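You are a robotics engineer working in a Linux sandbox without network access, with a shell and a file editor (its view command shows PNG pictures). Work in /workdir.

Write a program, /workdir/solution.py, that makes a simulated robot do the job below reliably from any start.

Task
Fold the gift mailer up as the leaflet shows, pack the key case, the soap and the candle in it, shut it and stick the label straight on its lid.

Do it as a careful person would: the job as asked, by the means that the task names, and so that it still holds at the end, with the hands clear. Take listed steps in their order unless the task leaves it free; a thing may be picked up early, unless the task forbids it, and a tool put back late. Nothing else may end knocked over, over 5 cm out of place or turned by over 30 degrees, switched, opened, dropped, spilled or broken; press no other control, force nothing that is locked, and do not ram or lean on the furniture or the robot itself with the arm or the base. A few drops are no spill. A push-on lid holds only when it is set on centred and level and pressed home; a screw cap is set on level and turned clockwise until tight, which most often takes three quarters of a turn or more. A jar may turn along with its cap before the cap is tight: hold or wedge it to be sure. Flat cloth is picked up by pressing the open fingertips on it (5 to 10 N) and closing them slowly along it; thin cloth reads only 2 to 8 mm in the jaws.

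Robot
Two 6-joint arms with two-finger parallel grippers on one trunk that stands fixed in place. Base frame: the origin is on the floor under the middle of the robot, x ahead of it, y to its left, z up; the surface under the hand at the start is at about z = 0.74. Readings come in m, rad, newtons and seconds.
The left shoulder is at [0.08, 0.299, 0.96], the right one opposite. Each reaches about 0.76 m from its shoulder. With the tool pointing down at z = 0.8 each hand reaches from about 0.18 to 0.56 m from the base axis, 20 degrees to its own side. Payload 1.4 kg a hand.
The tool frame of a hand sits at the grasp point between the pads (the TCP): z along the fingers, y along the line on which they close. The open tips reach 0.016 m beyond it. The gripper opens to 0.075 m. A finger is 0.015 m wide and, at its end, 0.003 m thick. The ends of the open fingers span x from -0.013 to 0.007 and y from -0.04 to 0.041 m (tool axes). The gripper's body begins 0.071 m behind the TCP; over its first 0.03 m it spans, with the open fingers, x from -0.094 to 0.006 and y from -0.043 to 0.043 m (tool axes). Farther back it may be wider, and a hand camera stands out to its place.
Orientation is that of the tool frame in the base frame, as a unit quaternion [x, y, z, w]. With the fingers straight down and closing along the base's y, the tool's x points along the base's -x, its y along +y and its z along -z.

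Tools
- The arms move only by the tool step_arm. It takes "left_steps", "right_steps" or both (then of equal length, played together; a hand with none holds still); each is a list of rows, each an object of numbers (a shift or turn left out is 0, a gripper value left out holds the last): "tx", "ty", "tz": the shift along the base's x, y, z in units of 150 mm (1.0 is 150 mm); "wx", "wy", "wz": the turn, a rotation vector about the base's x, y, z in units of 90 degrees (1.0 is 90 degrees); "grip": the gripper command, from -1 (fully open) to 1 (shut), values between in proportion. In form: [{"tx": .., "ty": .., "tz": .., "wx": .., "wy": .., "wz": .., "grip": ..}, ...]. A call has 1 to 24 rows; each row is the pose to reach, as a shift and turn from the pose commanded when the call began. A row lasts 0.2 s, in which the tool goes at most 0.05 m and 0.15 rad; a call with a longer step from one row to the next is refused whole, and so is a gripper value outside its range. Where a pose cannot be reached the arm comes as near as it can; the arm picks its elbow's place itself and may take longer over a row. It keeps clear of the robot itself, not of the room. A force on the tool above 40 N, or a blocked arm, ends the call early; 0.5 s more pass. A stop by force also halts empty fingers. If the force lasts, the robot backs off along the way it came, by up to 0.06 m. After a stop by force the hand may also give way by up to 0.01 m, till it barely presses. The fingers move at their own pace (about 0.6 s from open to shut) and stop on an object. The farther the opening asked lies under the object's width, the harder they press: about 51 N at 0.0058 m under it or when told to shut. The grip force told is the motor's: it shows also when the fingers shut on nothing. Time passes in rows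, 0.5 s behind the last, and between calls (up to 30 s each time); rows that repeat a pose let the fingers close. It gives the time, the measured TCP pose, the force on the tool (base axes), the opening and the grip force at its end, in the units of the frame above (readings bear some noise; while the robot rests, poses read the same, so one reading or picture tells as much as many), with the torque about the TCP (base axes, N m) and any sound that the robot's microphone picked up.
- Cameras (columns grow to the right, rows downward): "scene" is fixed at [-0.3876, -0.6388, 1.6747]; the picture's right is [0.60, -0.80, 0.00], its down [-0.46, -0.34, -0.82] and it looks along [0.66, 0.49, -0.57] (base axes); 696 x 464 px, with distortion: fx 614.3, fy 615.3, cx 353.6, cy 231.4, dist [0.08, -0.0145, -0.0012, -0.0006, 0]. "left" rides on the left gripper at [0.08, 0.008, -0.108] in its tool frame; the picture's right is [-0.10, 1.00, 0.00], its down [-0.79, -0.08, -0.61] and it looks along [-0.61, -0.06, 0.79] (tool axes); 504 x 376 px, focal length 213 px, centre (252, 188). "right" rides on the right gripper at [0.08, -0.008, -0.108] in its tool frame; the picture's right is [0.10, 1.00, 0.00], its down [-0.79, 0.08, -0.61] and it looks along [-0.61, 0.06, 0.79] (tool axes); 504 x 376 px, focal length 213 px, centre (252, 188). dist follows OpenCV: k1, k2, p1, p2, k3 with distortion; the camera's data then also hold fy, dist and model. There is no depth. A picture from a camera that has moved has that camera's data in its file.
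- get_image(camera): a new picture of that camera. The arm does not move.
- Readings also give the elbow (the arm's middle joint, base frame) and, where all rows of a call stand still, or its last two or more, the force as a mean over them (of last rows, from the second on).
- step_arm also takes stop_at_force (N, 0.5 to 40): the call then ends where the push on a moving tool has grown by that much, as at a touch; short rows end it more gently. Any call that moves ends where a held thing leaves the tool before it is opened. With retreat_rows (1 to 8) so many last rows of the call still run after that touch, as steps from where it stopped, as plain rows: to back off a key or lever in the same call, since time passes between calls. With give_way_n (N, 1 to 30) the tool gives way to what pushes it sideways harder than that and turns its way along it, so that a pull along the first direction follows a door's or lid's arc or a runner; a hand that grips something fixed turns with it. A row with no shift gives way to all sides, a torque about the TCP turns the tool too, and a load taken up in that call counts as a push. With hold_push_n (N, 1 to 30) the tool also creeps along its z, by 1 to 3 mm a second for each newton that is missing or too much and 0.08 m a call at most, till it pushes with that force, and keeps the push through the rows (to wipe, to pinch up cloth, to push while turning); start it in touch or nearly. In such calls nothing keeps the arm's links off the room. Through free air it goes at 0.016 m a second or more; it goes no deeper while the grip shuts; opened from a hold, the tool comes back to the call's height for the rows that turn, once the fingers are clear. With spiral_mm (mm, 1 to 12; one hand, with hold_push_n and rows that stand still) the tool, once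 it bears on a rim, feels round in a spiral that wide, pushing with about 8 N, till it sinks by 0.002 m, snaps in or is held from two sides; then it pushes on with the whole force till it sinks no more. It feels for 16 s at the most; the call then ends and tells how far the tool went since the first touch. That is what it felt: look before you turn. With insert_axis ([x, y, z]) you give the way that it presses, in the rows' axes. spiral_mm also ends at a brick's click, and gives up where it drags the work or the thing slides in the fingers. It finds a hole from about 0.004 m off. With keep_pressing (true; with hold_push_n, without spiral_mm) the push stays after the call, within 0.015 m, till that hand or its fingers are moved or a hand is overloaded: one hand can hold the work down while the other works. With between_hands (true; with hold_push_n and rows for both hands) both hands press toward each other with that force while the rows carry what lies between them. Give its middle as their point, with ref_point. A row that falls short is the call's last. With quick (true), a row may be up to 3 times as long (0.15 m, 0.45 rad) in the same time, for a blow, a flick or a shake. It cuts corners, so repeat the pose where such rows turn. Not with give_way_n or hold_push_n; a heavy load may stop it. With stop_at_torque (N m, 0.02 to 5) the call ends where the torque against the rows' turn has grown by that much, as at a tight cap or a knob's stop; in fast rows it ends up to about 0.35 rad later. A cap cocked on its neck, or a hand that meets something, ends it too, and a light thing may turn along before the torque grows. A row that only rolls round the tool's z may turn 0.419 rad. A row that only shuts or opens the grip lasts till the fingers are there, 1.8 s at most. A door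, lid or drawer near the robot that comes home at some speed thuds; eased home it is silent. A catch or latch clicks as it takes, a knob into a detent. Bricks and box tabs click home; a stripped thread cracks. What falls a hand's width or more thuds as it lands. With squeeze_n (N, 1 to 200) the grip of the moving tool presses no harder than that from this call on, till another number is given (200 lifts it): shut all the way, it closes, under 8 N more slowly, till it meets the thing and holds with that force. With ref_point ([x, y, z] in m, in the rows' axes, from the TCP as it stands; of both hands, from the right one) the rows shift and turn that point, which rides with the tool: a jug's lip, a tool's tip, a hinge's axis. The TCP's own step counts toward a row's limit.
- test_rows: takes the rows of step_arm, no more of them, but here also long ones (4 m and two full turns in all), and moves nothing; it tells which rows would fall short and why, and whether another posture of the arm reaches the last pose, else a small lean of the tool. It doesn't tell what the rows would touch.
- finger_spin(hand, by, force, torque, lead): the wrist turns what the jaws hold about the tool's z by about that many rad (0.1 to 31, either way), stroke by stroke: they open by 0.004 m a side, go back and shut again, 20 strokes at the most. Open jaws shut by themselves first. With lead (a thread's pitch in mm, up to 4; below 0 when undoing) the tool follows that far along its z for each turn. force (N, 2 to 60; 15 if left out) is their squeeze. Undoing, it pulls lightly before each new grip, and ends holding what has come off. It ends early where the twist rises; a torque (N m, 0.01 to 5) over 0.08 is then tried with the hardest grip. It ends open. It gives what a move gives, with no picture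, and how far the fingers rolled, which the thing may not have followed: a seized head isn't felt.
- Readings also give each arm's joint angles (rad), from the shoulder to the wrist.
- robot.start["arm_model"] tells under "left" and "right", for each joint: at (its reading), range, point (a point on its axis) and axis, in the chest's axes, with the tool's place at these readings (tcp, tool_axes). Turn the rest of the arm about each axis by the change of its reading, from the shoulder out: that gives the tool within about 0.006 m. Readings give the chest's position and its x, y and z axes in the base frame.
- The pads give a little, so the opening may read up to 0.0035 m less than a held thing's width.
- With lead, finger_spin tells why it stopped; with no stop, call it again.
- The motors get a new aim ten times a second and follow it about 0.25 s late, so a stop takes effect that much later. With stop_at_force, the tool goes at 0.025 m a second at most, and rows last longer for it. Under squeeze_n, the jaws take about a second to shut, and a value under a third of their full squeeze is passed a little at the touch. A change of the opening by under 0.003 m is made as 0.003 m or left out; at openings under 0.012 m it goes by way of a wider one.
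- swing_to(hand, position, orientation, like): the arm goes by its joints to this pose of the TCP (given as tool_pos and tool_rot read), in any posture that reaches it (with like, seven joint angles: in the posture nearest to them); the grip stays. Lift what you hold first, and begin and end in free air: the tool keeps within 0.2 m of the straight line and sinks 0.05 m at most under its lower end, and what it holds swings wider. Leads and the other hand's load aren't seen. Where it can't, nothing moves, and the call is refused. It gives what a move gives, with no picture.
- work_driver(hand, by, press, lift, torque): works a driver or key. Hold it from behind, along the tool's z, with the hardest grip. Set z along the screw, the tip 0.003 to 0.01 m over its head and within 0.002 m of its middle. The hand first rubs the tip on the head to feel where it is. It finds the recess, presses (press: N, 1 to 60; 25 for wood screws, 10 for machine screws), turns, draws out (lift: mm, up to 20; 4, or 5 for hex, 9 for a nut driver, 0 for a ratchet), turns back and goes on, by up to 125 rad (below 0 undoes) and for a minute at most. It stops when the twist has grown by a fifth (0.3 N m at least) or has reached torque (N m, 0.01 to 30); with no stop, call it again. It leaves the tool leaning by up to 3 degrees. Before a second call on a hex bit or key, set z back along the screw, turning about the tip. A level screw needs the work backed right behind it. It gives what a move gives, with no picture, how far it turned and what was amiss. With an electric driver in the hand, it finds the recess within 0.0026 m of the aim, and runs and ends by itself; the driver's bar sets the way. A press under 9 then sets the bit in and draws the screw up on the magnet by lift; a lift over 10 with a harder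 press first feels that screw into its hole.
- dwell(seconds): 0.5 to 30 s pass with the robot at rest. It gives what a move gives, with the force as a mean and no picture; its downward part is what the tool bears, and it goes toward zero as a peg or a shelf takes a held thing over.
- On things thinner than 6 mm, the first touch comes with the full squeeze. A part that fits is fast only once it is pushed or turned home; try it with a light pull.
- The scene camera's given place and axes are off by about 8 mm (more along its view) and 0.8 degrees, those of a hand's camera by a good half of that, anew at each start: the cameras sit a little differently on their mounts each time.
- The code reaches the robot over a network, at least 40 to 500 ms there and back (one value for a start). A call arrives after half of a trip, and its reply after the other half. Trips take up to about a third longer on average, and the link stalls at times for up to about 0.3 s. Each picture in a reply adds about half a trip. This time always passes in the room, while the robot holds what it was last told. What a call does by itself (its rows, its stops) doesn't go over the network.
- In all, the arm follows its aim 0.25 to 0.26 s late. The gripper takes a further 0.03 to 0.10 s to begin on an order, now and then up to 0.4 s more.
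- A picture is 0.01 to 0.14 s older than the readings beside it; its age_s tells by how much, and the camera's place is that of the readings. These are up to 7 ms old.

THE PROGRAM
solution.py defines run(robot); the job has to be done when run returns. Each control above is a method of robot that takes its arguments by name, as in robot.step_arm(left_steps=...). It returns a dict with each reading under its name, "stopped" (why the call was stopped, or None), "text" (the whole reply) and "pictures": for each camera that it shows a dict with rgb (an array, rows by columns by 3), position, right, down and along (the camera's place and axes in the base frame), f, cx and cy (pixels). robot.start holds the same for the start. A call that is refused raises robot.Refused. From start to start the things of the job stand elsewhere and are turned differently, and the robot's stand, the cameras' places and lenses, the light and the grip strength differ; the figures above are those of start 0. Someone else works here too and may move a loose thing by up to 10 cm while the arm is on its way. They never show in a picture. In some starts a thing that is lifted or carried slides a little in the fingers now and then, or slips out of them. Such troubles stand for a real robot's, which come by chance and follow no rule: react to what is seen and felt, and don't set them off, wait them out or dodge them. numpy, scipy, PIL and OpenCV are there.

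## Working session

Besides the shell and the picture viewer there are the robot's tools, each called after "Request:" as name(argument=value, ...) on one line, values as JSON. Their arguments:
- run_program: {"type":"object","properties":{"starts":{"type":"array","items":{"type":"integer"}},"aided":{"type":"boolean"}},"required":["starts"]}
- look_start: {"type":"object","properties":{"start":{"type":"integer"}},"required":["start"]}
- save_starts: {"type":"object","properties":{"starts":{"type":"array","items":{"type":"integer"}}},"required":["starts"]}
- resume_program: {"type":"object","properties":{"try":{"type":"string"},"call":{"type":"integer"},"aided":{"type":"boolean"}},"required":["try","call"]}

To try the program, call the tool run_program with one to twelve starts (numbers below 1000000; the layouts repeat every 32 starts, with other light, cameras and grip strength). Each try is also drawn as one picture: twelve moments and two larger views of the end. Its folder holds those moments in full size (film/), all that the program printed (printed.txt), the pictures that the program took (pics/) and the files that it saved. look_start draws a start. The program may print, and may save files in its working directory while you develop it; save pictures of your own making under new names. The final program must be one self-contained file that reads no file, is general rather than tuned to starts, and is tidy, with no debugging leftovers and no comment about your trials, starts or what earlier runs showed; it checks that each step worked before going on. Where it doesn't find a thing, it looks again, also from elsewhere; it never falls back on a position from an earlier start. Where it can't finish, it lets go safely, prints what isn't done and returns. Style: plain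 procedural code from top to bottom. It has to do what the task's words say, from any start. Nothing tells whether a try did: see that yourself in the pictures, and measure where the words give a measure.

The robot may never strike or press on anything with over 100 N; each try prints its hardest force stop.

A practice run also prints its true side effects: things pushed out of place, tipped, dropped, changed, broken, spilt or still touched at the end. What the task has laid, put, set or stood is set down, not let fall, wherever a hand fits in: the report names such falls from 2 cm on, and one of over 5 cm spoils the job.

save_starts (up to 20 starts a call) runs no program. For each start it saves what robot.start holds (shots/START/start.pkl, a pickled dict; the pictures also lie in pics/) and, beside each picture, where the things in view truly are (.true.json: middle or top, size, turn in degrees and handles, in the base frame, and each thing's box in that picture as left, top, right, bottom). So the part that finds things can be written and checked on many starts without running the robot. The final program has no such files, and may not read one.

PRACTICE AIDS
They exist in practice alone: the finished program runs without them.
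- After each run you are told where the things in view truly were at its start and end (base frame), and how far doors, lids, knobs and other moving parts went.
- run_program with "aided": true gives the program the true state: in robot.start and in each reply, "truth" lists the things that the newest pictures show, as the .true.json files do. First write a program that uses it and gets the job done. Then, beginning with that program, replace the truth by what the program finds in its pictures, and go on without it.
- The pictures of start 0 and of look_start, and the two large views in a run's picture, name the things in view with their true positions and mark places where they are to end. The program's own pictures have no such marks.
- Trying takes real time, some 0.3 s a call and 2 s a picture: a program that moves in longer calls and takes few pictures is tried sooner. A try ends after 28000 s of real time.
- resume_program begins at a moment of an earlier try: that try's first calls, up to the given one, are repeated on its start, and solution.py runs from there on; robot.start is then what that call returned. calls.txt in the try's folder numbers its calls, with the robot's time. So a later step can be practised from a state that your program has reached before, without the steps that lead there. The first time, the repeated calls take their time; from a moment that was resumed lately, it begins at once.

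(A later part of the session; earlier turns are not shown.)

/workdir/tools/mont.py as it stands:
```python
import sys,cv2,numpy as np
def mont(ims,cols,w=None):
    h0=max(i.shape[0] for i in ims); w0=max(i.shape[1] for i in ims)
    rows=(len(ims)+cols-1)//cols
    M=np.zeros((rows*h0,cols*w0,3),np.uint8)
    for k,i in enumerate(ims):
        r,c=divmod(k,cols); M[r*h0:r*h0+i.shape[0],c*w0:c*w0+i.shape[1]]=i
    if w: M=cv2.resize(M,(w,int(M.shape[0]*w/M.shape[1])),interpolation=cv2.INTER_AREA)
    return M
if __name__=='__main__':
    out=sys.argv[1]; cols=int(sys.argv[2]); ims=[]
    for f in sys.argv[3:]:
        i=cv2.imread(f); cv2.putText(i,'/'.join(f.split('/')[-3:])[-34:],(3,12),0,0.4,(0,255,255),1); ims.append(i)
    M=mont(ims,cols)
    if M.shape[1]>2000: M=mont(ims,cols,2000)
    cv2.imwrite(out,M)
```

```bash
cd /workdir; cat src/kin.py src/box.py src/mot.py src/dev.py
```

```text
import numpy as np, cv2
from scipy.spatial.transform import Rotation as Rot

SIDE = {"left": 1.0, "right": -1.0}
Q_LOW = np.array([-2.583, -1.536, 0.035, -1.536, 0.035, -2.059])
Q_HIGH = np.array([3.019, 2.059, 3.054, 1.536, 3.107, 2.059])
Q_REF = np.array([0, 0, np.pi / 2, 0, np.pi / 2, 0])
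EX, EY, EZ = np.eye(3)

def unit(v):
    v = np.asarray(v, float)
    return v / np.linalg.norm(v)

def rot(axis, deg):
    return cv2.Rodrigues(unit(axis) * np.radians(deg))[0]

def pose(p, R):
    T = np.eye(4); T[:3, :3] = R; T[:3, 3] = p
    return T

def inv(T):
    return pose(-T[:3, :3].T @ T[:3, 3], T[:3, :3].T)

def apply(T, pts):
    return np.asarray(pts, float) @ T[:3, :3].T + T[:3, 3]

def frame(z, x):
    z = unit(z); x = np.asarray(x, float); x = unit(x - z * (x @ z))
    return np.column_stack([x, np.cross(z, x), z])

def joint_lines(hand):
    s = SIDE[hand]; y = 0.3 * s
    pts = np.array([[0.06, y, 0.96], [0.08, y, 0.96], [0.08, y, 1.224], [0.325, y, 1.284], [0.399, y, 1.284], [0.399, y, 1.284]])
    axes = np.array([[0, 0, -s], [0, 1, 0], [0, 1, 0], [0, 1, 0], [0, 0, s], [-s, 0, 0]], float)
    return pts, axes

def fk(hand, q, full=False):
    pts, axes = joint_lines(hand)
    T = np.eye(4); P = []; A = []
    for i in range(6):
        p = apply(T, pts[i]); a = T[:3, :3] @ axes[i]; P.append(p); A.append(a)
        r = cv2.Rodrigues(a * (q[i] - Q_REF[i]))[0]
        T = pose(p - r @ p, r) @ T
    T = T @ np.array([[0, 0, 1, 0.5653], [0, 1, 0, 0.3 * SIDE[hand]], [-1, 0, 0, 1.240], [0, 0, 0, 1]])
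    return (T, np.array(P), np.array(A)) if full else T

def ik(hand, T):
    s = SIDE[hand]; p = T[:3, 3]; x, z = T[:3, 0], T[:3, 2]
    w = p - 0.1663 * z - 0.044 * x - [0.06, 0.3 * s, 0.96]
    yaw = np.arctan2(w[1], w[0])
    er = np.array([np.cos(yaw), np.sin(yaw), 0]); et = np.cross(EZ, er)
    bend = np.arcsin(np.clip(z @ et, -1, 1))
    pitch = np.arctan2(-z[2], z @ er)
    if pitch < -np.pi / 2: pitch += 2 * np.pi
    r = np.hypot(w[0], w[1]) - 0.02 - 0.074 * np.cos(pitch); h = w[2] + 0.074 * np.sin(pitch)
    a, b = 0.264, np.hypot(0.245, 0.06); d = np.hypot(r, h)
    c = (a * a + d * d - b * b) / (2 * a * d)
    if abs(c) > 1: return None
    q2 = np.arctan2(r, h) - np.arccos(c)
    fore = np.arctan2(-(h - a * np.cos(q2)), r - a * np.sin(q2)) + np.arctan2(0.06, 0.245)
    if fore < -np.pi: fore += 2 * np.pi
    x0 = -np.sin(pitch) * er - np.cos(pitch) * EZ
    roll = np.arctan2(np.cross(x0, x) @ z, x0 @ x)
    return np.array([-s * yaw, q2, fore - q2 + np.pi / 2, pitch - fore, np.pi / 2 + s * bend, -s * roll])

def margin(hand, T):
    q = ik(hand, T)
    return -9.0 if q is None else float(min((q - Q_LOW).min(), (Q_HIGH - q).min()))

# Panels of the blank in the mailer's frame (mm; x to its right, y toward the lid): parent, crease, outline.
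PANELS = {"base": (None, None, [(88.2, -51.5), (88.2, 51.5), (-88.2, 51.5), (-88.2, -51.5)]),
          "front": ("base", (0, -51.5), [(85, -120.4), (85, -51.5), (-85, -51.5), (-85, -120.4)]),
          "back": ("base", (0, 51.5), [(85, 51.5), (85, 120.4), (-85, 120.4), (-85, 51.5)]),
          "lid": ("back", (0, 120.4), [(77.5, 120.4), (77.5, 220), (-77.5, 220), (-77.5, 120.4)]),
          "tuck": ("lid", (0, 220), [(72.2, 220), (72.2, 263.4), (67.6, 275.7), (55.3, 283.2), (-55.3, 283.2), (-67.6, 275.7), (-72.2, 263.4), (-72.2, 220)])}
for side, s in (("left", -1), ("right", 1)):
    for name, parent, crease, outline in (
            ("front ear", "front", 85, [(85, -118.6), (107.6, -116.9), (132.2, -102.5), (132.2, -58), (130, -53), (85, -53)]),
            ("back ear", "back", 85, [(85, 53), (130, 53), (132.2, 58), (132.2, 102.5), (107.6, 116.9), (85, 118.6)]),
            ("outer", "base", 88.2, [(88.2, -52.3), (157.3, -52.3), (157.3, 52.3), (88.2, 52.3)]),
            ("top", side + " outer", 157.3, [(157.3, -48.8), (164.1, -48.8), (164.1, 48.8), (157.3, 48.8)]),
            ("inner", side + " top", 164.1, [(164.1, -48.6), (231.5, -45.7), (231.5, 45.7), (164.1, 48.6)]),
            ("wing", "lid", 77.5, [(77.5, 123.2), (91.6, 126.6), (106.2, 133.8), (122.3, 147.7), (136.8, 166.5), (136.8, 192.7), (77.5, 213.8)])):
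        PANELS[side + " " + name] = (parent, (crease * s, 0), [(x * s, y) for x, y in outline[::s]])
CREASE_Z = 0.0014
def panel_poses(folds):
    """Where each panel's flat coordinates lie in the mailer's frame when the creases are bent by these angles."""
    out = {}
    for name, (parent, crease, _) in PANELS.items():
        out[name] = np.eye(4)
        if parent:
            p = np.array([crease[0] / 1000, crease[1] / 1000, CREASE_Z])
            R = rot(np.cross([*crease, 0], EZ), folds.get(name, 0))
            out[name] = out[parent] @ pose(p - R @ p, R)
    return out
CHECK = True
state = {"robot": None, "now": None, "aim": {}}
def reading(hand):
    r = state["now"]
    return pose(r[hand + "_tool_pos"], Rot.from_quat(r[hand + "_tool_rot"]).as_matrix())
def where(hand):
    return true_tool(hand, ik(hand, reading(hand)))
def aimed(hand):
    return true_tool(hand, ik(hand, state["aim"][hand]))
def tip(T):
    return apply(T, TIP)
def shift(T, d):
    return pose(T[:3, 3] + d, T[:3, :3])
def tool(at, toward, lean, heading, point=TIP):
    R = rot([np.sin(np.radians(toward)), -np.cos(np.radians(toward)), 0], lean) @ rot(EZ, heading) @ frame(-EZ, -EX)
    return pose(np.asarray(at) - R @ point, R)
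def begin(robot):
    state["robot"] = robot; state["now"] = robot.start
    for h in SIDE:
        state["aim"][h] = reading(h)
        est["mount"][h] = inv(reading(h)) @ given_camera(robot.start["pictures"][h])
def between(A, B, t):
    v = Rot.from_matrix(B[:3, :3] @ A[:3, :3].T).as_rotvec()
    return pose(A[:3, 3] + t * (B[:3, 3] - A[:3, 3]), Rot.from_rotvec(v * t).as_matrix() @ A[:3, :3])
def gap(A, B):
    return np.linalg.norm(B[:3, 3] - A[:3, 3]), np.linalg.norm(Rot.from_matrix(B[:3, :3] @ A[:3, :3].T).as_rotvec())
def dense(starts, ways, step, turn):
    out = {h: [] for h in ways}; at = dict(starts)
    for k in range(max(len(w) for w in ways.values())):
        to = {h: w[min(k, len(w) - 1)] for h, w in ways.items()}
        n = max(1, *(int(np.ceil(max(d / step, a / turn))) for d, a in (gap(at[h], to[h]) for h in ways)))
        for h in ways:
            out[h] += [between(at[h], to[h], (i + 1) / n) for i in range(n)]
        at = to
    return out
def rows_to(hand, path, grip=None):
    A = state["aim"][hand]; rows = []
    for B in path:
        t = (B[:3, 3] - A[:3, 3]) / 0.15; w = Rot.from_matrix(B[:3, :3] @ A[:3, :3].T).as_rotvec() / (np.pi / 2)
        rows.append(dict(zip(["tx", "ty", "tz", "wx", "wy", "wz"], map(float, [*t, *w]))))
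        if grip is not None: rows[-1]["grip"] = float(grip)
    return rows
def command_for(hand, T):
    q = motor_angles(hand, T)
    if q is None: raise RuntimeError(f"{hand} hand cannot reach {np.round(tip(T), 3)}")
    if (q < Q_LOW).any() or (q > Q_HIGH).any(): print("JOINT LIMIT", hand, np.round(q, 2).tolist())
    return fk(hand, np.clip(q, Q_LOW, Q_HIGH))
def play(paths, grips, options):
    aim = state["aim"]
    for i in range(0, len(next(iter(paths.values()))), 24):
        part = {h: [aim[h]] + p[i:i + 24] for h, p in paths.items()}
        rows = {h + "_steps": rows_to(h, p[1:], grips.get(h)) for h, p in part.items()}
        if CHECK:
            t = state["robot"].test_rows(**rows); note("test", t)
            if "fall short" in t["text"]: print("SHORT", len(LOG), t["text"][:260].replace("\n", " "))
        r = state["robot"].step_arm(**rows, **options)
        state["now"] = r
        for h, p in part.items():
            aim[h] = p[-1]
            if r["stopped"] and "row's line" in r["stopped"]:
                k = int(r["stopped"].split("row ")[1].split()[0]); d = p[k][:3, 3] - p[k - 1][:3, 3]
                aim[h] = between(p[k - 1], p[k], (reading(h)[:3, 3] - p[k - 1][:3, 3]) @ d / (d @ d) if d @ d > 1e-10 else 1)
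            elif r["stopped"]:
                print("STOPPED", r["stopped"]); aim[h] = reading(h)
        note("step", r)
        if r["stopped"]: break
    return r
def move(left=None, right=None, grips=None, step=0.04, turn=0.13, **options):
    ways = {h: w if isinstance(w, list) else [w] for h, w in (("left", left), ("right", right)) if w is not None}
    for h in grips or {}:
        ways.setdefault(h, [aimed(h)])
    paths = dense({h: aimed(h) for h in ways}, ways, step, turn)
    return play({h: [command_for(h, T) for T in p] for h, p in paths.items()}, grips or {}, options)
def picture(name):
    r = state["robot"].get_image(camera=name)
    note("pic " + name, r)
    return prepare(name, r["pictures"][name], state["now"])

def on_box(x, y, z):
    return apply(box_pose(), np.array([x, y, z]) / 1000)
def box_yaw():
    return np.degrees(est["x"][PART["box"]][2])
def facing(at, push, back, side, flip, point=None):
    """Hand pose whose jaw line points along the azimuth push (mailer frame), leaning back from it and sideways."""
    n = rot(EZ, push + box_yaw()) @ EX; e = np.cross(EZ, n)
    R = rot(e, -back) @ rot(n, side) @ frame(-EZ, e * flip)
    if point is None:
        point = np.array([0.006 if R[2, 0] < 0 else -0.005, 0.002 * np.sign(R[:, 1] @ n), 0.016])
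    return pose(np.asarray(at) - R @ point, R)
def swing(hand, T):
    C = command_for(hand, T)
    state["now"] = state["robot"].swing_to(hand=hand, position=C[:3, 3].tolist(), orientation=Rot.from_matrix(C[:3, :3]).as_quat().tolist())
    state["aim"][hand] = C; note("step", state["now"])
import pickle, copy
LOG = []
np.set_printoptions(precision=1, suppress=True, linewidth=200)
def note(tag, r):
    LOG.append((tag, dict(r), copy.deepcopy(state["aim"]), est["x"].copy(), copy.deepcopy(est)))
def save():
    pickle.dump(LOG, open("log.pkl", "wb"))
def show(h, tag=""):
    B = inv(box_pose()); r = state["now"]
    print(f"{tag} #{len(LOG)} {h[0]} tip={apply(B, tip(where(h)))*1000} aim={apply(B, tip(aimed(h)))*1000} F={np.array(r[h+'_wrist_force'])@B[:3,:3].T} o={r[h+'_opening']}")
def truth(*cams):
    out = {}
    for c in cams:
        p = picture(c)
        for t in LOG[-1][1].get("truth", []): out[t["name"]] = t
    m = out.get("gift mailer", {})
    ab = lambda n: "".join(w[0] for w in n.split()[2:])
    print("   truth", m.get("centre"), m.get("yaw"), m.get("tilt"), {ab(n): t["now"] for n, t in sorted(out.items()) if "now" in t and abs(t["now"]) > 0.4})
    return p
def W(x, y, z):
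    return apply(box_pose(), np.array([x, y, z]) / 1000)
def restore(robot):
    import base64, zlib
    aim, e, n = pickle.loads(zlib.decompress(base64.b64decode(SAVED)))
    state.update(robot=robot, now=robot.start, aim=aim); est.update(e); LOG.extend([("old", {}, aim, e["x"], e)] * n)
def wait(s):
    state["now"] = state["robot"].dwell(seconds=s); note("step", state["now"])
def first_look():
    park = {h: tool([0.22, 0.45 * s, 0.98], 0, 0, 20 * s) for h, s in SIDE.items()}
    pics = {h: [prepare(h, state["now"]["pictures"][h], state["now"])] for h in SIDE}
    move(**park); p = picture("scene")
    b, share = match_blank([p], np.array([0.42, 0.03]), 0.25, np.arange(0, 360, 4))
    i = PART["box"]; est["x"][i] = b; est["P"][i, i] = np.array([0.02, 0.02, 0.04]) ** 2
    views = [p]
    for h, s in SIDE.items():
        c = np.array([min(b[0], 0.42), b[1], 0])
        for d, toward, lean, heading in [((0, 0.06, 0.89), -30, 15, -30), ((-0.02, 0.05, 0.82), -90, 35, 20), ((0, 0.03, 0.83), -40, 25, -100)]:
            move(**{h: tool(c + np.array(d) * [1, s, 1], toward * s, lean, heading * s)})
            pics[h].append(picture(h))
        move(**{h: park[h]})
        print(fit_mount(h, pics[h]), end=" ")
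        views += pics[h][1:]
    for p in views: print(np.round(fit_flat(p) or 0, 1), end="")
    print(est["x"][i] * [1000, 1000, 57.3])
def mark(name):
    wait(0.5); print("MARK", name, len(LOG))
def spot(h, point, tag=""):
    B = inv(box_pose()); r = state["now"]
    print(f"{tag} {h[0]} pt={apply(B, apply(where(h), point))*1000} aim={apply(B, apply(aimed(h), point))*1000} F={np.array(r[h+'_wrist_force'])@B[:3,:3].T}", end=" ")
```

```bash
cd /workdir; cat src/calib.py; cat tools/body.py
```

```text
from scipy import ndimage
TABLE = 0.74
CARD = 0.0026
TIP = np.array([0.001, 0, 0.016])
FINGER = np.array([(6.1, 56.9, -40.1), (6.7, 44.6, -12.5), (7.2, 40.8, 6.4), (5.7, 40.2, 15.9), (5.0, 37.8, 15.9), (-5.2, 37.7, 16.1), (-18.8, 38.1, 3.5), (-34.3, 38.7, -17.7)]) / 1000
PART = {"left": np.arange(0, 24), "right": np.arange(24, 48), "scene": np.arange(48, 54), "box": np.arange(54, 57)}
ARM_MEAN = np.r_[np.zeros(12), 0, 0.0006, 0.0001, 0.002, 0.001, 0, 0.0016, 0, -0.0013, 0, -0.008, 0]
ARM_SPREAD = np.r_[0.02, 0.02, 0.02, 0.035, 0.03, 0.04, 0.003, 0.003, 0.005, 0.006, 0.006, 0.006, 1e-5, 0.0004, 0.0008, 0.002, 0.002, 1e-5, 0.005, 0.003, 0.002, 0.009, 0.005, 0.001]
PLAY = np.array([0.002, 0.001, 0.001, 0.002, 0.003, 0.004])
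est = {"x": np.r_[ARM_MEAN, ARM_MEAN, np.zeros(9)], "P": np.diag(np.r_[ARM_SPREAD, ARM_SPREAD, 0.008, 0.008, 0.014, 0.01, 0.01, 0.01, 1, 1, 1] ** 2), "mount": {}}

def twist(v):
    return pose(v[:3], cv2.Rodrigues(np.asarray(v[3:], float))[0])
def untwist(T):
    return np.r_[T[:3, 3], Rot.from_matrix(T[:3, :3]).as_rotvec()]
def weight_torques(hand, q):
    T, P, A = fk(hand, q, True)
    at = np.array([(P[1] + P[2]) / 2, (P[2] + P[3]) / 2, 0.3 * P[3] + 0.7 * P[4], apply(T, [-0.044, 0, -0.15]), apply(T, [-0.04, 0, -0.085])])
    w = 9.81 * np.array([1.47, 0.98, 0.47, 0.4, 0.7])
    out = np.zeros(6)
    for i in range(1, 6):
        arm = w[i - 1:] @ (at[i - 1:] - P[i])
        out[i] = arm[0] * A[i][1] - arm[1] * A[i][0]
    return out
def foot_error(hand, a):
    foot = pose([0.06, 0.3 * SIDE[hand], 0.96], np.eye(3))
    return foot @ twist(a[18:24]) @ inv(foot)
def true_tool(hand, q, x=None):
    a = (est["x"] if x is None else x)[PART[hand]]
    return foot_error(hand, a) @ fk(hand, q + a[:6] + a[12:18] * weight_torques(hand, q))
def motor_angles(hand, T):
    a = est["x"][PART[hand]]
    q = ik(hand, inv(foot_error(hand, a)) @ T)
    return None if q is None else q - a[:6] - a[12:18] * weight_torques(hand, q)
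def box_pose(x=None):
    b = (est["x"] if x is None else x)[PART["box"]]
    return twist([b[0], b[1], TABLE, 0, 0, b[2]])
def camera(p, x=None):
    x = est["x"] if x is None else x
    if p["name"] == "scene":
        return given_camera(p) @ twist(x[PART["scene"]])
    return true_tool(p["name"], p["q"], x) @ est["mount"][p["name"]] @ twist(x[PART[p["name"]]][6:12])
def given_camera(p):
    return pose(p["position"], frame(p["along"], p["right"]))
def project(p, C, pts):
    v = apply(inv(C), pts); z = np.maximum(v[..., 2], 1e-3)
    x, y = v[..., 0] / z, v[..., 1] / z
    if "dist" in p:
        k1, k2, p1, p2, k3 = p["dist"]; r2 = np.minimum(x * x + y * y, 1.5); g = 1 + r2 * (k1 + r2 * (k2 + r2 * k3))
        x, y = x * g + 2 * p1 * x * y + p2 * (r2 + 2 * x * x), y * g + p1 * (r2 + 2 * y * y) + 2 * p2 * x * y
    return np.stack([x * p["f"] + p["cx"], y * p.get("fy", p["f"]) + p["cy"]], -1)
def sample(img, uv, fill=np.nan):
    return ndimage.map_coordinates(img, [uv[..., 1], uv[..., 0]], order=1, cval=fill)
def prepare(name, raw, readings):
    p = dict(raw, name=name)
    if name != "scene":
        p["q"] = np.delete(readings[name + "_joint angles"], 2); p["opening"] = readings[name + "_opening"]
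    rgb = cv2.GaussianBlur(p["rgb"].astype(np.float32), (0, 0), 0.6)
    cool = 0.6 * rgb[..., 1] + 0.4 * rgb[..., 2]
    p["cool"] = cool - rgb[..., 0]; p["teal"] = p["cool"] / (cool + rgb[..., 0] + 10); p["grey"] = rgb.mean(2)
    return p
def top_view(p, C, img, xs, ys, z):
    X, Y = np.meshgrid(xs, ys, indexing="ij"); W = np.dstack([X, Y, X * 0 + z])
    out = sample(img, project(p, C, W)); out[apply(inv(C), W)[..., 2] < 0.03] = np.nan
    return out
def across(p, C, pts, tangents):
    uv = project(p, C, pts); t = project(p, C, pts + tangents * 1e-3) - uv
    t /= np.linalg.norm(t, axis=1)[:, None] + 1e-12
    return uv, np.c_[-t[:, 1], t[:, 0]]
def kalman(J, miss, R):
    K = est["P"] @ J.T @ np.linalg.inv(J @ est["P"] @ J.T + R)
    est["x"] = est["x"] + K @ miss
    P = est["P"] - K @ J @ est["P"]; est["P"] = (P + P.T) / 2
def box_may_move(shift, turn):
    i = PART["box"]; est["P"][i, i] += np.array([shift, shift, np.radians(turn)]) ** 2

def fit_mount(hand, pics):
    p = pics[0]; cover = np.mean([np.abs(k["cool"]) for k in pics], 0); C0 = est["mount"][hand]
    pts, tan = [], []
    for s in (1, -1):
        G = FINGER * [1, s, 1]
        for a, b, n in zip(G, G[1:], (8, 8, 8, 2, 3, 8, 8)):
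            pts += [a + (b - a) * (i + 0.5) / n for i in range(n)]; tan += [unit(b - a) * s] * n
    pts, tan = np.array(pts), np.array(tan)
    uv, nv = across(p, C0, pts, tan)
    grid = np.array([(a, b) for a in range(-18, 19) for b in range(-18, 19)])
    score = np.clip(sample(cover, uv + grid[:, None] + 3 * nv, 0) - sample(cover, uv + grid[:, None] - 3 * nv, 0), -15, 15).sum(1)
    m = np.r_[-grid[score.argmax()] * 0.15 / p["f"], 0, 0, 0, 0]; prior = 1 / ARM_SPREAD[6:12] ** 2
    for reach in (5, 4, 3, 2.5):
        uv, nv = across(p, C0 @ twist(m), pts, tan)
        v = sample(cover, uv[:, None] + np.linspace(-reach, reach, 21)[None, :, None] * nv[:, None], 0)
        low, high = v[:, :2].mean(1), v[:, -2:].mean(1)
        off = (0.5 - np.clip((v - low[:, None]) / (high - low + 1e-6)[:, None], 0, 1).mean(1)) * 2.1 * reach
        w = ((high > low + 12) & (low < 0.45 * high)) / (1 + (3 * off / reach) ** 2)
        J = np.stack([((project(p, C0 @ twist(m + e * 1e-5), pts) - uv) * nv).sum(1) / 1e-5 for e in np.eye(6)], 1)
        H = J.T @ (J * w[:, None]) + np.diag(prior)
        m = m + np.linalg.solve(H, J.T @ (w * off) - prior * m)
    if w.sum() < 30:
        return False
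    i = PART[hand][6:12]; est["x"][i] = m; est["P"][np.ix_(i, i)] = np.linalg.inv(H)
    return True

HALF = np.array([(0, -109.6), (8.0, -112.6), (11.2, -120.4), (85, -120.4), (85, -118.6), (107.6, -116.9), (132.2, -102.5), (132.2, -58), (130, -53),
    (157.6, -52.3), (157.4, -48.8), (231.5, -45.7), (231.5, 45.7), (157.4, 48.8), (157.6, 52.3), (130, 53), (132.2, 58), (132.2, 102.5), (107.6, 116.9),
    (85, 118.3), (85, 120.4), (78.7, 123.4), (91.6, 126.6), (106.2, 133.8), (122.3, 147.7), (136.8, 166.5), (136.8, 192.7), (77.9, 213.8), (78, 220),
    (72.3, 220), (72.1, 263.4), (67.6, 275.7), (55.3, 283.2), (0, 283.2)]) / 1000
BLANK = np.vstack([HALF, HALF[-2:0:-1] * [-1, 1]])
def match_blank(views, centre, span, yaws):
    """Best (x, y, yaw) of the flat blank in the pictures, and the share of its area that is seen to be card."""
    res = 0.004; n = 75; m = int(span / res)
    xs = centre[0] + res * np.arange(-n - m, n + m + 1); ys = centre[1] + res * np.arange(-n - m, n + m + 1)
    vote = 0
    for p in views:
        t = top_view(p, camera(p), p["teal"], xs, ys, TABLE + CARD); vote = vote + (t > 0.12) * 1.0 - (t < -0.1)
    vote = np.clip(vote, -1, 1).astype(np.float32); best = (-1, None)
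    for yaw in yaws:
        shape = np.zeros((2 * n + 1, 2 * n + 1), np.float32)
        cv2.fillPoly(shape, [np.round((BLANK @ rot(EZ, yaw)[:2, :2].T / res + n)[:, ::-1] * 8).astype(np.int32)], 1, shift=3)
        score = cv2.matchTemplate(vote, shape, cv2.TM_CCORR) / shape.sum()
        if score.max() > best[0]:
            best = (score.max(), np.r_[centre[:2] + (np.array(np.unravel_index(score.argmax(), score.shape)) - m) * res, np.radians(yaw)])
    return best[1], best[0]
def edge_samples(poly, step):
    P, T = [], []
    for a, b in zip(poly, np.roll(poly, -1, 0)):
        L = np.linalg.norm(b - a)
        if L < 0.0075: continue
        n = max(1, int((L - 0.004) / step)); d = (b - a) / L
        P += [a + d * (0.002 + (i + 0.5) / n * (L - 0.004)) for i in range(n)]; T += [d] * n
    return np.array(P), np.array(T)
def find_edges(p, uv, nv, reach):
    s = np.arange(-reach - 3, reach + 3.01, 0.5); k = 5
    at = uv[:, None] + s[None, :, None] * nv[:, None]
    t = sample(p["teal"], at); cool = np.nan_to_num(sample(p["cool"], at))
    good = (t[:, :-2 * k] > 0.12) & (t[:, 2 * k:] < -0.1)
    score = np.where(good, np.nan_to_num(t[:, k - 1:-k - 1] - t[:, k + 1:-k + 1]) * (1 - 0.3 * np.abs(s[k:-k]) / reach), 0)
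    j = score.argmax(1) + k
    seg = cool[np.arange(len(uv))[:, None], j[:, None] + np.arange(-k, k + 1)]
    high, low = seg[:, :2].mean(1), seg[:, -2:].mean(1)
    return s[j] - 2.75 + 0.5 * np.clip((seg - low[:, None]) / (high - low + 1e-6)[:, None], 0, 1).sum(1), score.max(1) > 0.03
def view_model(p):
    """The camera in the mailer's frame, how it depends on the estimate, and the scatter that the joints' play adds."""
    def seen(x, pic=p): return inv(box_pose(x)) @ camera(pic, x)
    C = seen(est["x"]); J = np.zeros((6, len(est["x"]))); R = np.diag([2e-4] * 3 + [5e-4] * 3) ** 2
    for i in np.r_[PART[p["name"]], PART["box"]]:
        x = est["x"].copy(); x[i] += 1e-5; J[:, i] = untwist(inv(C) @ seen(x)) / 1e-5
    if p["name"] != "scene":
        Jq = J[:, PART[p["name"]][:6]] * PLAY; R = R + Jq @ Jq.T
    return C, J, R
def fit_flat(p, search=True):
    C0, Jx, R = view_model(p); C = C0
    if search:
        b = est["x"][PART["box"]]
        found, share = match_blank([p], b, 0.06, np.degrees(b[2]) + np.arange(-10, 11, 2))
        if share < 0.1: return None
        C = inv(twist([*found[:2], TABLE, 0, 0, found[2]])) @ camera(p)
    P, T = edge_samples(BLANK, 0.004); P = np.c_[P, np.full(len(P), CARD)]; T = np.c_[T, np.zeros(len(T))]
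    prior = np.linalg.inv(Jx @ est["P"] @ Jx.T + R); m = untwist(inv(C0) @ C)
    for reach in (14, 10, 6, 4, 3, 3):
        C = C0 @ twist(m); uv, nv = across(p, C, P, T)
        off, ok = find_edges(p, uv, nv, reach); ok &= apply(inv(C), P)[:, 2] > 0.03
        if ok.sum() < 25: return None
        J = np.stack([((project(p, C0 @ twist(m + e * 1e-5), P) - uv) * nv).sum(1) / 1e-5 for e in np.eye(6)], 1)[ok]; off = off[ok]; d = np.zeros(6)
        for _ in range(5):
            w = 1 / (1 + ((off - J @ d) / max(0.5, reach / 5)) ** 2)
            H = J.T @ (J * w[:, None]) / 0.5 ** 2
            d = np.linalg.solve(H + prior, J.T @ (w * off) / 0.5 ** 2 - prior @ m)
        m = m + d
    if w.sum() < 25 or w.mean() < 0.6: return None
    Hi = np.linalg.inv(H + 1e-4 * prior)
    kalman(Jx, m + Hi @ prior @ m, Hi + R)
    return w.sum(), w.mean(), float(m @ prior @ m)
import sys; sys.path.insert(0,'/workdir/tools')
from common import *
from scipy.spatial import ConvexHull, cKDTree
G=load('kin.py','calib.py','box.py','mot.py'); apply,inv,pose,rot,fk,ik=[G[k] for k in 'apply inv pose rot fk ik'.split()]
def boxp(x,y,z): return np.array([(a,b,c) for a in x for b in y for c in z],float)
def cyl(a,b,r,n=12):
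    a,b=np.array(a,float),np.array(b,float);d=(b-a)/np.linalg.norm(b-a);u=np.cross(d,[.3,.5,.8]);u/=np.linalg.norm(u);v=np.cross(d,u)
    return np.array([p+r*(np.cos(t)*u+np.sin(t)*v) for p in(a,b) for t in np.arange(n)*2*np.pi/n])
def hand_parts(opening):
    o=opening*500;P={}
    sec=[(16,-5,6,2.5,2.5),(3.5,-19,7,3,4),(-18,-36,6.5,4,10),(-32,-60,6,5,16),(-42,-94,6,6,19),(-58,-94,6,8,22)]
    for s in(1,-1):
        for i,(a,b) in enumerate(zip(sec,sec[1:])):
            P[f'finger{s}_{i}']=np.array([p for z,x0,x1,t0,t1 in(a,b) for p in((x0,s*o,z),(x1,s*o,z),(x0,s*(o+t0),z),(x1,s*(o+t1),z))])
    P['rail']=boxp((-94,6),(-43,43),(-58,-90));P['motor']=cyl((-44,0,-90),(-44,0,-145),29)
    P['wrist']=cyl((-44,0,-145),(-44,0,-195),30)
    P['stalk']=cyl((-20,0,-120),(85,0,-121),6);P['camera']=boxp((76,100),(-16,16),(-104,-130))
    return {k:v/1000 for k,v in P.items()}
def arm_parts(hand,T,opening):
    P={k:apply(T,v) for k,v in hand_parts(opening).items()}
    q=ik(hand,T)
    if q is not None:
        _,J,A=fk(hand,q,True);w=apply(T,[-0.044,0,-0.1663])
        a5=A[4]*G['SIDE'][hand];P['j5']=cyl(w+a5*0.03,w+a5*0.09,0.033);P['j4']=cyl(J[3]-A[3]*0.035,J[3]+A[3]*0.035,0.032);P['l4']=cyl(J[3],w+a5*0.05,0.024)
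        up=np.cross(J[3]-J[2],A[3]);P['fore']=cyl(J[2]+(J[3]-J[2])*0.2+0.045*up/np.linalg.norm(up),J[3],0.03);P['upper']=cyl(J[1],J[2],0.034)
    return P
def draw(im,p,C,parts,col=(0,255,255),sc=1):
    for v in parts.values():
        if (apply(inv(C),v)[:,2]<0.02).any(): continue
        uv=G['project'](p,C,v)*sc+(sc-1)/2
        cv2.polylines(im,[cv2.convexHull((uv*8).astype(np.int32))],True,col,1,cv2.LINE_AA,3)
def overlay(L,i,sc=1):
    e=L[i];n=e[0][4:];r=[k for k in L[:i] if k[0]=='step'][-1][1];G['est'].update(L[-1][4]);p=G['prepare'](n,e[1]['pictures'][n],r);C=G['camera'](p)
    im=cv2.resize(cv2.convertScaleAbs(p['rgb'][...,::-1],alpha=1.8),None,fx=sc,fy=sc,interpolation=cv2.INTER_CUBIC)
    for h in('left','right'):
        if h!=n: draw(im,p,C,arm_parts(h,G['true_tool'](h,np.delete(r[h+'_joint angles'],2)),r[h+'_opening']),sc=sc)
    return im
def surface(v,step):
    H=ConvexHull(v,qhull_options='QJ');out=[]
    for a,b,c in v[H.simplices]:
        n=int(max(np.linalg.norm(b-a),np.linalg.norm(c-a))/step)+1
        i,j=np.meshgrid(np.arange(n+1),np.arange(n+1));k=i+j<=n
        out.append(a+np.outer(i[k]/n,b-a)+np.outer(j[k]/n,c-a))
    out=np.vstack(out);return out[np.unique(np.round(out/step*1.3).astype(int),axis=0,return_index=True)[1]]
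_c={}
def cloud(hand,T,opening):
    key=round(opening,3)
    if key not in _c:
        _c[key]={}
        for k,v in hand_parts(opening).items():
            n={'finger1':'f+','finger-1':'f-'}.get(k.split('_')[0],k)
            if k.endswith('_0'): n='tip'+n[1]
            _c[key][n]=np.vstack([_c[key].get(n,np.zeros((0,3))),surface(v,0.0015 if k.endswith('_0') else 0.003 if n[0]=='f' else 0.006)])
    out={k:apply(T,v) for k,v in _c[key].items()}
    for k,v in arm_parts(hand,T,opening).items():
        if k in('j5','j4','l4','fore'):
            a,b=v[:12],v[12:];out[k]=np.vstack([a+(b-a)*t for t in np.linspace(0,1,int(np.linalg.norm(b[0]-a[0])/0.01)+2)]+[a*0.5+a.mean(0)*0.5,b*0.5+b.mean(0)*0.5])
    return out
def poly_dist(xy,poly):
    a=np.array(poly)/1000;d=np.roll(a,-1,0)-a;r=xy[:,None]-a
    t=np.clip((r*d).sum(2)/(d*d).sum(1),0,1);D=np.linalg.norm(r-t[...,None]*d,axis=2).min(1)
    return np.where((d[:,0]*r[...,1]-d[:,1]*r[...,0]>=0).all(1),0,D)
def vs_box(cl,folds,limit=8):
    B=G['box_pose']();out={}
    names=np.concatenate([[k]*len(v) for k,v in cl.items()]);pts=np.vstack(list(cl.values()))
    for n,T in G['panel_poses'](folds).items():
        v=apply(inv(B@T),pts);k=np.abs(v[:,2]-0.0014)<limit/1000+0.002
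        if not k.any(): continue
        d=np.hypot(poly_dist(v[k,:2],G['PANELS'][n][2]),np.maximum(0,np.abs(v[k,2]-0.0014)-0.0013))*1000
        for part in set(names[k][d<limit]): out[f'{part}/{n}']=round(float(d[names[k]==part].min()),0)
    for k,v in cl.items():
        z=(v[:,2].min()-0.74)*1000
        if z<limit and not k.startswith('tip') and not(k[0]=='f' and k[1] in'+-' and z>2): out[k+'/table']=round(z)
    return out
def vs_hand(a,b):
    nb=np.concatenate([[k]*len(v) for k,v in b.items()]);t=cKDTree(np.vstack(list(b.values())));best=(999,'')
    for k,v in a.items():
        d,i=t.query(v,distance_upper_bound=0.08)
        if d.min()*1000<best[0]: best=(round(d.min()*1000),k+'/'+nb[i[d.argmin()]])
    return best
def reach(hand,T):
    q=ik(hand,T)
    if q is None: return 'UNREACH'
    m=np.minimum(q-G['Q_LOW'],G['Q_HIGH']-q);w=apply(T,[-0.044,0,-0.1663])
    return ('' if m.min()>0.12 else f'J{m.argmin()+1}:{m.min():.2f} ')+('' if q[2]>0.45 else f'straight{q[2]:.2f} ')+('' if w[0]>0.215 else f'wrist x={w[0]:.3f}')
def setbox(x,y,yaw): G['est']['x'][:48]=0; G['est']['x'][54:57]=[x,y,np.radians(yaw)]
def report(tag,folds,left=None,right=None,limit=6):
    cl={h:cloud(h,*v) for h,v in(('left',left),('right',right)) if v};s=f'{tag}:'
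    for h,v in(('left',left),('right',right)):
        if v: s+=f' {h[0].upper()}[{reach(h,v[0])} '+' '.join(f'{k}={d:.0f}' for k,d in sorted(vs_box(cl[h],folds,limit).items()))+']'
    if len(cl)==2: s+=' gap %s %s'%vs_hand(cl['left'],cl['right'])
    print(s)
def sketch(folds,left=None,right=None,views=((0,-89),(-90,0),(180,0)),S=1.1,w=520,h=400):
    B=G['box_pose']();ims=[]
    for az,el in views:
        f=np.array([np.cos(np.radians(el))*np.cos(np.radians(az)),np.cos(np.radians(el))*np.sin(np.radians(az)),np.sin(np.radians(el))]);r=G['unit'](np.cross(f,[0,0,1]));d=np.cross(f,r)
        c=B[:3,3]+[0,0,0.12];U=lambda v:(np.c_[(v-c)@r,(v-c)@d]*1000*S+[w/2,h/2]);items=[]
        for n,T in G['panel_poses'](folds).items():
            v=apply(B@T,np.c_[np.array(G['PANELS'][n][2])/1000,np.full(len(G['PANELS'][n][2]),0.0014)]);items.append((v,(190,190,90)))
        for hd,v,col in(('left',left,(150,150,255)),('right',right,(150,230,150))):
            if v: items+=[(k,col) for k in arm_parts(hd,*v).values()]
        im=np.full((h,w,3),255,'u1')
        for v,col in sorted(items,key=lambda k:-(k[0]@f).mean()):
            H=cv2.convexHull((U(v)*8).astype(np.int32));o=im.copy();cv2.fillPoly(o,[H],col,cv2.LINE_AA,3);im=cv2.addWeighted(o,.6,im,.4,0);cv2.polylines(im,[H],True,(60,60,60),1,cv2.LINE_AA,3)
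        ims.append(im)
    return ims
tool,facing,W=G['tool'],G['facing'],G['on_box']
```

View /workdir/start0/pics/000_scene.png

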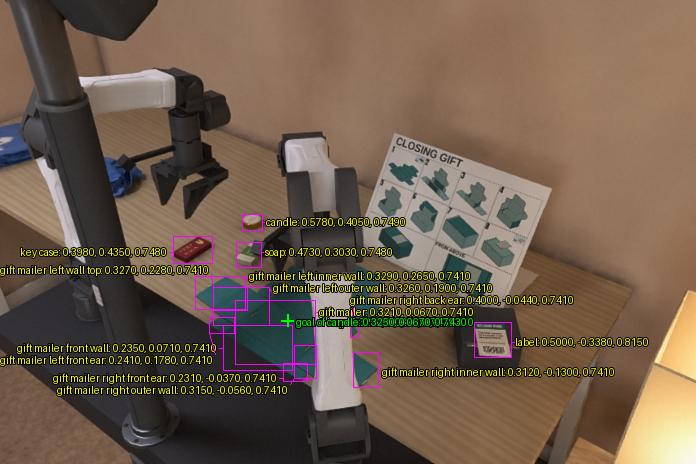

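```bash
cd /workdir; cat src/p1.py src/p2.py src/p3.py; cat tools/ck.py tools/pics.py tools/tr.py tools/common.py; ls runs | tail -30; ls runs/005_start8/pics; cat shots/0/pics/000_scene.true.json | head -c 6000
```

```text
def run(robot):
  try:
    begin(robot); first_look()
    move(left=tool(W(-260,0,120),-90,20,0), right=tool(W(40,0,120),90,20,0),grips={"left":1,"right":1})
    move(right=tool(W(20,0,20),90,25,0))
    move(right=tool(W(20,0,-2),90,25,0)); show("right")
    def arc(a,rad): return W(-88-rad*np.cos(np.radians(a)),25,rad*np.sin(np.radians(a)))
    for lean,grip,pt in [(62,-1,np.array([0.001,0.039,0.016])),(50,1,TIP)]:
        L=lambda p: tool(p,-90,lean,0,pt)
        X=lambda: print("    pt",apply(inv(box_pose()),apply(where("left"),pt))*1000,state["now"]["left_wrist_force"])
        move(left=L(W(-248,25,40)),grips={"left":grip}); fit_flat(picture("left"))
        move(left=L(W(-240,25,10)))
        for z in (3,1,-1): move(left=L(W(-240,25,z))); X()
        for x in (-234,-230,-227): move(left=L(W(x,25,0)),step=0.004); X()
        truth("left")
        for a in (3,6,10,15,20,25,30,36):
            move(left=L(arc(a,140-a*0.15)),step=0.005); X(); truth("left")
        move(left=L(arc(36,165))); truth("left")
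        move(left=L(W(-260,25,60)))
  finally: save()
def run(robot):
  try:
    restore(robot); fit_flat(picture("right"))
    move(left=tool([0.36,0.22,0.95],-90,20,0),right=tool([0.33,-0.12,0.80],0,0,0),grips={"left":-1,"right":1})
    move(left=tool([0.36,0.10,0.87],-90,75,0)); picture("left"); picture("scene")
    move(right=tool([0.33,-0.15,0.80],0,0,90),grips={"right":-1}); picture("left"); picture("scene")
    move(right=tool([0.33,-0.15,0.80],0,0,-40)); picture("left"); picture("scene")
    move(left=tool([0.36,0.10,0.95],-90,85,0)); picture("left"); picture("right")
  finally: save()
def run(robot):
  try:
    restore(robot); fit_flat(picture("right"))
    P = lambda z: tool(W(0, 20, z), 80, 25, 30)
    move(right=P(40), left=tool(W(-250, 20, 80), -90, 20, 0)); move(right=P(-1), step=0.01)
    for back, grip in ((22, 1), (35, 1), (50, 1), (20, -1), (35, -1)):
        pt = np.array([0.001, -0.002 if grip > 0 else 0.0375, 0.016])
        R = lambda p: tool(p, -90, back, 0, pt)
        move(left=R(W(-240, 22, 30)), grips={"left": grip}); swing("left", R(W(-237, 22, 15))); fit_flat(picture("left"))
        move(left=R(W(-237, 22, 0)), step=0.005); print(back, grip); spot("left", pt)
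        r = move(left=R(W(-225, 22, 0)), step=0.001, hold_push_n=1); spot("left", pt); print()
        for z in (5, 14):
            move(left=R(W(-225, 22, z)), step=0.002); spot("left", pt); truth("left")
        move(left=R(W(-245, 22, 20)))
  finally: save()
import sys,pickle,base64,zlib
run,n=sys.argv[1],int(sys.argv[2])
L=pickle.load(open(f'/workdir/runs/{run}/log.pkl','rb'));e=L[n-1]
assert e[0]=='step',e[0]
open('/workdir/src/saved.py','w').write('SAVED = %r\n'%base64.b64encode(zlib.compress(pickle.dumps((e[2],e[4],n)))).decode())
import sys,pickle,cv2
sys.path.insert(0,'/workdir/tools')
from mont import mont
# usage: pics.py RUN cols scale [crop x0,y0,x1,y1|-] idx...   (idx into the run's pictures; none = all)
L=pickle.load(open(f'/workdir/runs/{sys.argv[1]}/log.pkl','rb'));cols=int(sys.argv[2]);sc=float(sys.argv[3]);crop=sys.argv[4]
ims=[]
for i,e in enumerate(L):
    if e[0].startswith('pic'):
        im=e[1]['pictures'][e[0][4:]]['rgb'][...,::-1]
        if crop!='-': x0,y0,x1,y1=map(int,crop.split(','));im=im[y0:y1,x0:x1]
        im=cv2.resize(cv2.convertScaleAbs(im,alpha=1.3),None,fx=sc,fy=sc,interpolation=cv2.INTER_CUBIC if sc>1 else cv2.INTER_AREA)
        cv2.putText(im,f'{len(ims)}:{i+1} {e[0][4:]}',(3,12),0,0.45,(0,255,255),1);ims.append(im)
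print(len(ims),'pictures')
if sys.argv[5:]: ims=[ims[int(k)] for k in sys.argv[5:]]
cv2.imwrite('/workdir/tmp/m.png',mont(ims,cols))
import sys; sys.path.insert(0,'/workdir/tools')
from common import *
# usage: tr.py RUN hand from to : true tip in base frame (mm, z over table), aim, force
g=load('kin.py','calib.py'); from scipy.spatial.transform import Rotation as Rot
np.set_printoptions(precision=1)
L=pickle.load(open(f'/workdir/runs/{sys.argv[1]}/log.pkl','rb'));h=sys.argv[2]
for i in range(int(sys.argv[3])-1,min(len(L),int(sys.argv[4]))):
    e=L[i]
    if e[0]!='step': continue
    r=e[1];g['est']['x']=e[3];B=g['inv'](g['box_pose']())
    T=g['pose'](r[h+'_tool_pos'],Rot.from_quat(r[h+'_tool_rot']).as_matrix());q=g['ik'](h,T);qa=g['ik'](h,e[2][h])
    P=lambda q:g['apply'](B,g['apply'](g['true_tool'](h,q),g['TIP']))*1000
    print(i+1,r['time'],P(q),P(qa),'F',B[:3,:3]@r[h+'_wrist_force'],'dq',np.degrees(q-qa),r[h+'_opening'],r['stopped'] or '')
import sys,pickle,json,glob,os
sys.path.insert(0,'/workdir/tools')
from mont import mont
def load(*names):
    g={}
    exec('\n'.join(open('/workdir/src/'+n).read() for n in names),g); return g
import numpy as np
np.set_printoptions(precision=2,suppress=True,linewidth=170)
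CEN={'':(0,0),' inside':(0,4),' back wall':(0,86),' front wall':(0,-86),' lid':(0,170.3),' tuck flap':(0,251)}
for s,n in((-1,' left'),(1,' right')):
    CEN.update({n+' back ear':(107.6*s,84.6),n+' front ear':(107.6*s,-84.6),n+' inner wall':(197.85*s,0),n+' lid wing':(102.2*s,170),n+' outer wall':(122.9*s,0),n+' wall top':(160.9*s,0)})
def true_flat(things):
    A=[];B=[]
    for t in things:
        k=t['name'][11:]
        if t['name'].startswith('gift mailer') and k in CEN: A.append(np.array(CEN[k])/1000);B.append(t.get('centre',t.get('top'))[:2])
    A=np.array(A);B=np.array(B);a=A-A.mean(0);b=B-B.mean(0)
    y=np.arctan2((a[:,0]*b[:,1]-a[:,1]*b[:,0]).sum(),(a*b).sum())
    R=np.array([[np.cos(y),-np.sin(y),0],[np.sin(y),np.cos(y),0],[0,0,1]]);M=np.eye(4);M[:3,:3]=R;M[:2,3]=B.mean(0)-R[:2,:2]@A.mean(0);M[2,3]=0.74
    return M
def start_truth(s): return json.load(open(f'/workdir/shots/{s}/pics/000_scene.true.json'))['things']
import cv2
def scatter(x,y,c=None,w=270,h=140,line=False,title=''):
    im=np.full((h,w,3),255,'u1');x=np.array(x,float);y=np.array(y,float)
    x0,x1,y0,y1=x.min(),x.max()+1e-9,y.min(),y.max()+1e-9
    X=lambda v:int(40+(v-x0)/(x1-x0)*(w-48));Y=lambda v:int(h-16-(v-y0)/(y1-y0)*(h-24))
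    if x0<0<x1: cv2.line(im,(X(0),0),(X(0),h),(200,200,200))
    if y0<0<y1: cv2.line(im,(0,Y(0)),(w,Y(0)),(200,200,200))
    col={'r':(0,0,255),'b':(255,0,0),'g':(0,160,0),'k':(0,0,0)}
    for i in range(len(x)): cv2.circle(im,(X(x[i]),Y(y[i])),2,col[c[i]] if c else (0,0,0),-1)
    for t,p in((f'{y1:.2f}',(0,12)),(f'{y0:.2f}',(0,h-16)),(f'{x0:.2f}',(36,h-3)),(f'{x1:.2f}',(w-40,h-3)),(title,(w//2-30,h-3))): cv2.putText(im,t,p,0,0.35,(0,0,0))
    cv2.rectangle(im,(0,0),(w-1,h-1),(128,128,128));return im
002_start1
004_start5
005_start8
006_start5
007_start5
008_start5
009_start5
010_start13
010_start20
010_start21
010_start9
011_start5
012_start5
013_start9
014_start9
015_start9
016_start9
017_start9
018_start9
019_start9
020_start9
021_start9
000_left.json
000_left.png
000_right.json
000_right.png
000_scene.json
000_scene.png
003_left.json
003_left.png
006_left.json
006_left.png
008_left.json
008_left.png
010_left.json
010_left.png
012_left.json
012_left.png
015_left.json
015_left.png
017_left.json
017_left.png
019_left.json
019_left.png
{"time_s": 0.0, "things": [{"name": "gift mailer", "centre": [0.321, 0.067, 0.741], "size": [0.176, 0.103, 0.003], "yaw": -92.0, "tilt": 0, "foot_top_z": [0.74, 0.743], "box": [235, 300, 315, 364]}, {"name": "key case", "centre": [0.398, 0.435, 0.748], "size": [0.085, 0.048, 0.017], "yaw": -178.0, "tilt": 0, "foot_top_z": [0.74, 0.757], "box": [173, 236, 212, 263]}, {"name": "gift mailer inside", "top": [0.325, 0.067, 0.743], "size": [0.132, 0.076], "yaw": -92.0}, {"name": "soap", "centre": [0.473, 0.303, 0.748], "size": [0.075, 0.046, 0.017], "yaw": -167.0, "tilt": 0, "foot_top_z": [0.74, 0.757], "box": [236, 242, 261, 267]}, {"name": "candle", "centre": [0.578, 0.405, 0.749], "size": [0.054, 0.054, 0.018], "yaw": -177.0, "tilt": 0, "foot_top_z":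 [0.74, 0.758], "box": [242, 214, 262, 230]}, {"name": "label", "centre": [0.5, -0.338, 0.815], "size": [0.06, 0.09, 0.0], "yaw": -56.0, "tilt": 0, "foot_top_z": [0.814, 0.816], "box": [474, 322, 511, 357]}, {"name": "gift mailer right front ear", "centre": [0.231, -0.037, 0.741], "handles": [[0.234, -0.054, 0.741]], "moves": "turns", "axis": [-1.0, 0.04, 0.0], "pivot": [0.23, -0.014, 0.741], "now": -0.0, "shut_open": [90.0, 0.0], "box": [283, 363, 307, 381]}, {"name": "gift mailer right outer wall", "centre": [0.315, -0.056, 0.741], "moves": "turns", "axis": [-1.0, 0.04, 0.0], "pivot": [0.317, -0.021, 0.741], "now": -0.0, "shut_open": [90.0, 0.0], "box": [294, 345, 316, 378]}, {"name": "gift mailer right wall top", "centre": [0.314, -0.094, 0.741], "moves": "turns", "axis": [-1.0, 0.04, 0.0], "pivot": [0.314, -0.09, 0.741], "now": -0.0, "shut_open": [90.0, 0.0]}, {"name": "gift mailer right inner wall", "centre": [0.312, -0.13, 0.741], "handles": [[0.311, -0.157, 0.741]], "moves": "turns", "axis": [-1.0, 0.04, 0.0], "pivot": [0.313, -0.097, 0.741], "now": -0.0, "shut_open": [90.0, 0.0], "box": [353, 352, 378, 387]}, {"name": "gift mailer front wall", "centre": [0.235, 0.071, 0.741], "moves": "turns", "axis": [0.04, 1.0, 0.0], "pivot": [0.269, 0.069, 0.741], "now": -0.0, "shut_open": [90.0, 0.0], "box": [223, 325, 292, 370]}, {"name": "gift mailer left inner wall", "centre": [0.329, 0.265, 0.741], "handles": [[0.33, 0.291, 0.741]], "moves": "turns", "axis": [1.0, -0.04, 0.0], "pivot": [0.328, 0.231, 0.741], "now": -0.0, "shut_open": [90.0, 0.0], "box": [195, 276, 245, 309]}, {"name": "gift mailer right back ear", "centre": [0.4, -0.044, 0.741], "handles": [[0.396, -0.061, 0.741]], "moves": "turns", "axis": [-1.0, 0.04, 0.0], "pivot": [0.404, -0.021, 0.741], "now": 0.0, "shut_open":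 [90.0, 0.0], "box": [350, 321, 358, 337]}, {"name": "gift mailer left wall top", "centre": [0.327, 0.228, 0.741], "moves": "turns", "axis": [1.0, -0.04, 0.0], "pivot": [0.327, 0.224, 0.741], "now": -0.0, "shut_open": [90.0, 0.0], "box": [213, 287, 247, 310]}, {"name": "gift mailer left outer wall", "centre": [0.326, 0.19, 0.741], "moves": "turns", "axis": [1.0, -0.04, 0.0], "pivot": [0.324, 0.155, 0.741], "now": -0.0, "shut_open": [90.0, 0.0], "box": [213, 287, 269, 325]}, {"name": "gift mailer left front ear", "centre": [0.241, 0.178, 0.741], "handles": [[0.245, 0.195, 0.741]], "moves": "turns", "axis": [1.0, -0.04, 0.0], "pivot": [0.238, 0.156, 0.741], "now": -0.0, "shut_open": [90.0, 0.0], "box": [209, 317, 234, 333]}]}
```

```bash
cd /workdir; python3 -c "
import cv2,glob,sys
sys.path.insert(0,'tools')
from mont import mont
fs=sorted(glob.glob('runs/005_start8/pics/*_left.png'))[1:]+sorted(glob.glob('runs/005_start8/pics/*_right.png'))[1:]
print(fs)
ims=[cv2.imread(f) for f in fs]
cv2.imwrite('tmp/m.png',mont([cv2.convertScaleAbs(i,alpha=1.3) for i in ims[:9]],3))
"
```

```text
['runs/005_start8/pics/003_left.png', 'runs/005_start8/pics/006_left.png', 'runs/005_start8/pics/008_left.png', 'runs/005_start8/pics/010_left.png', 'runs/005_start8/pics/012_left.png', 'runs/005_start8/pics/015_left.png', 'runs/005_start8/pics/017_left.png', 'runs/005_start8/pics/019_left.png']
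```

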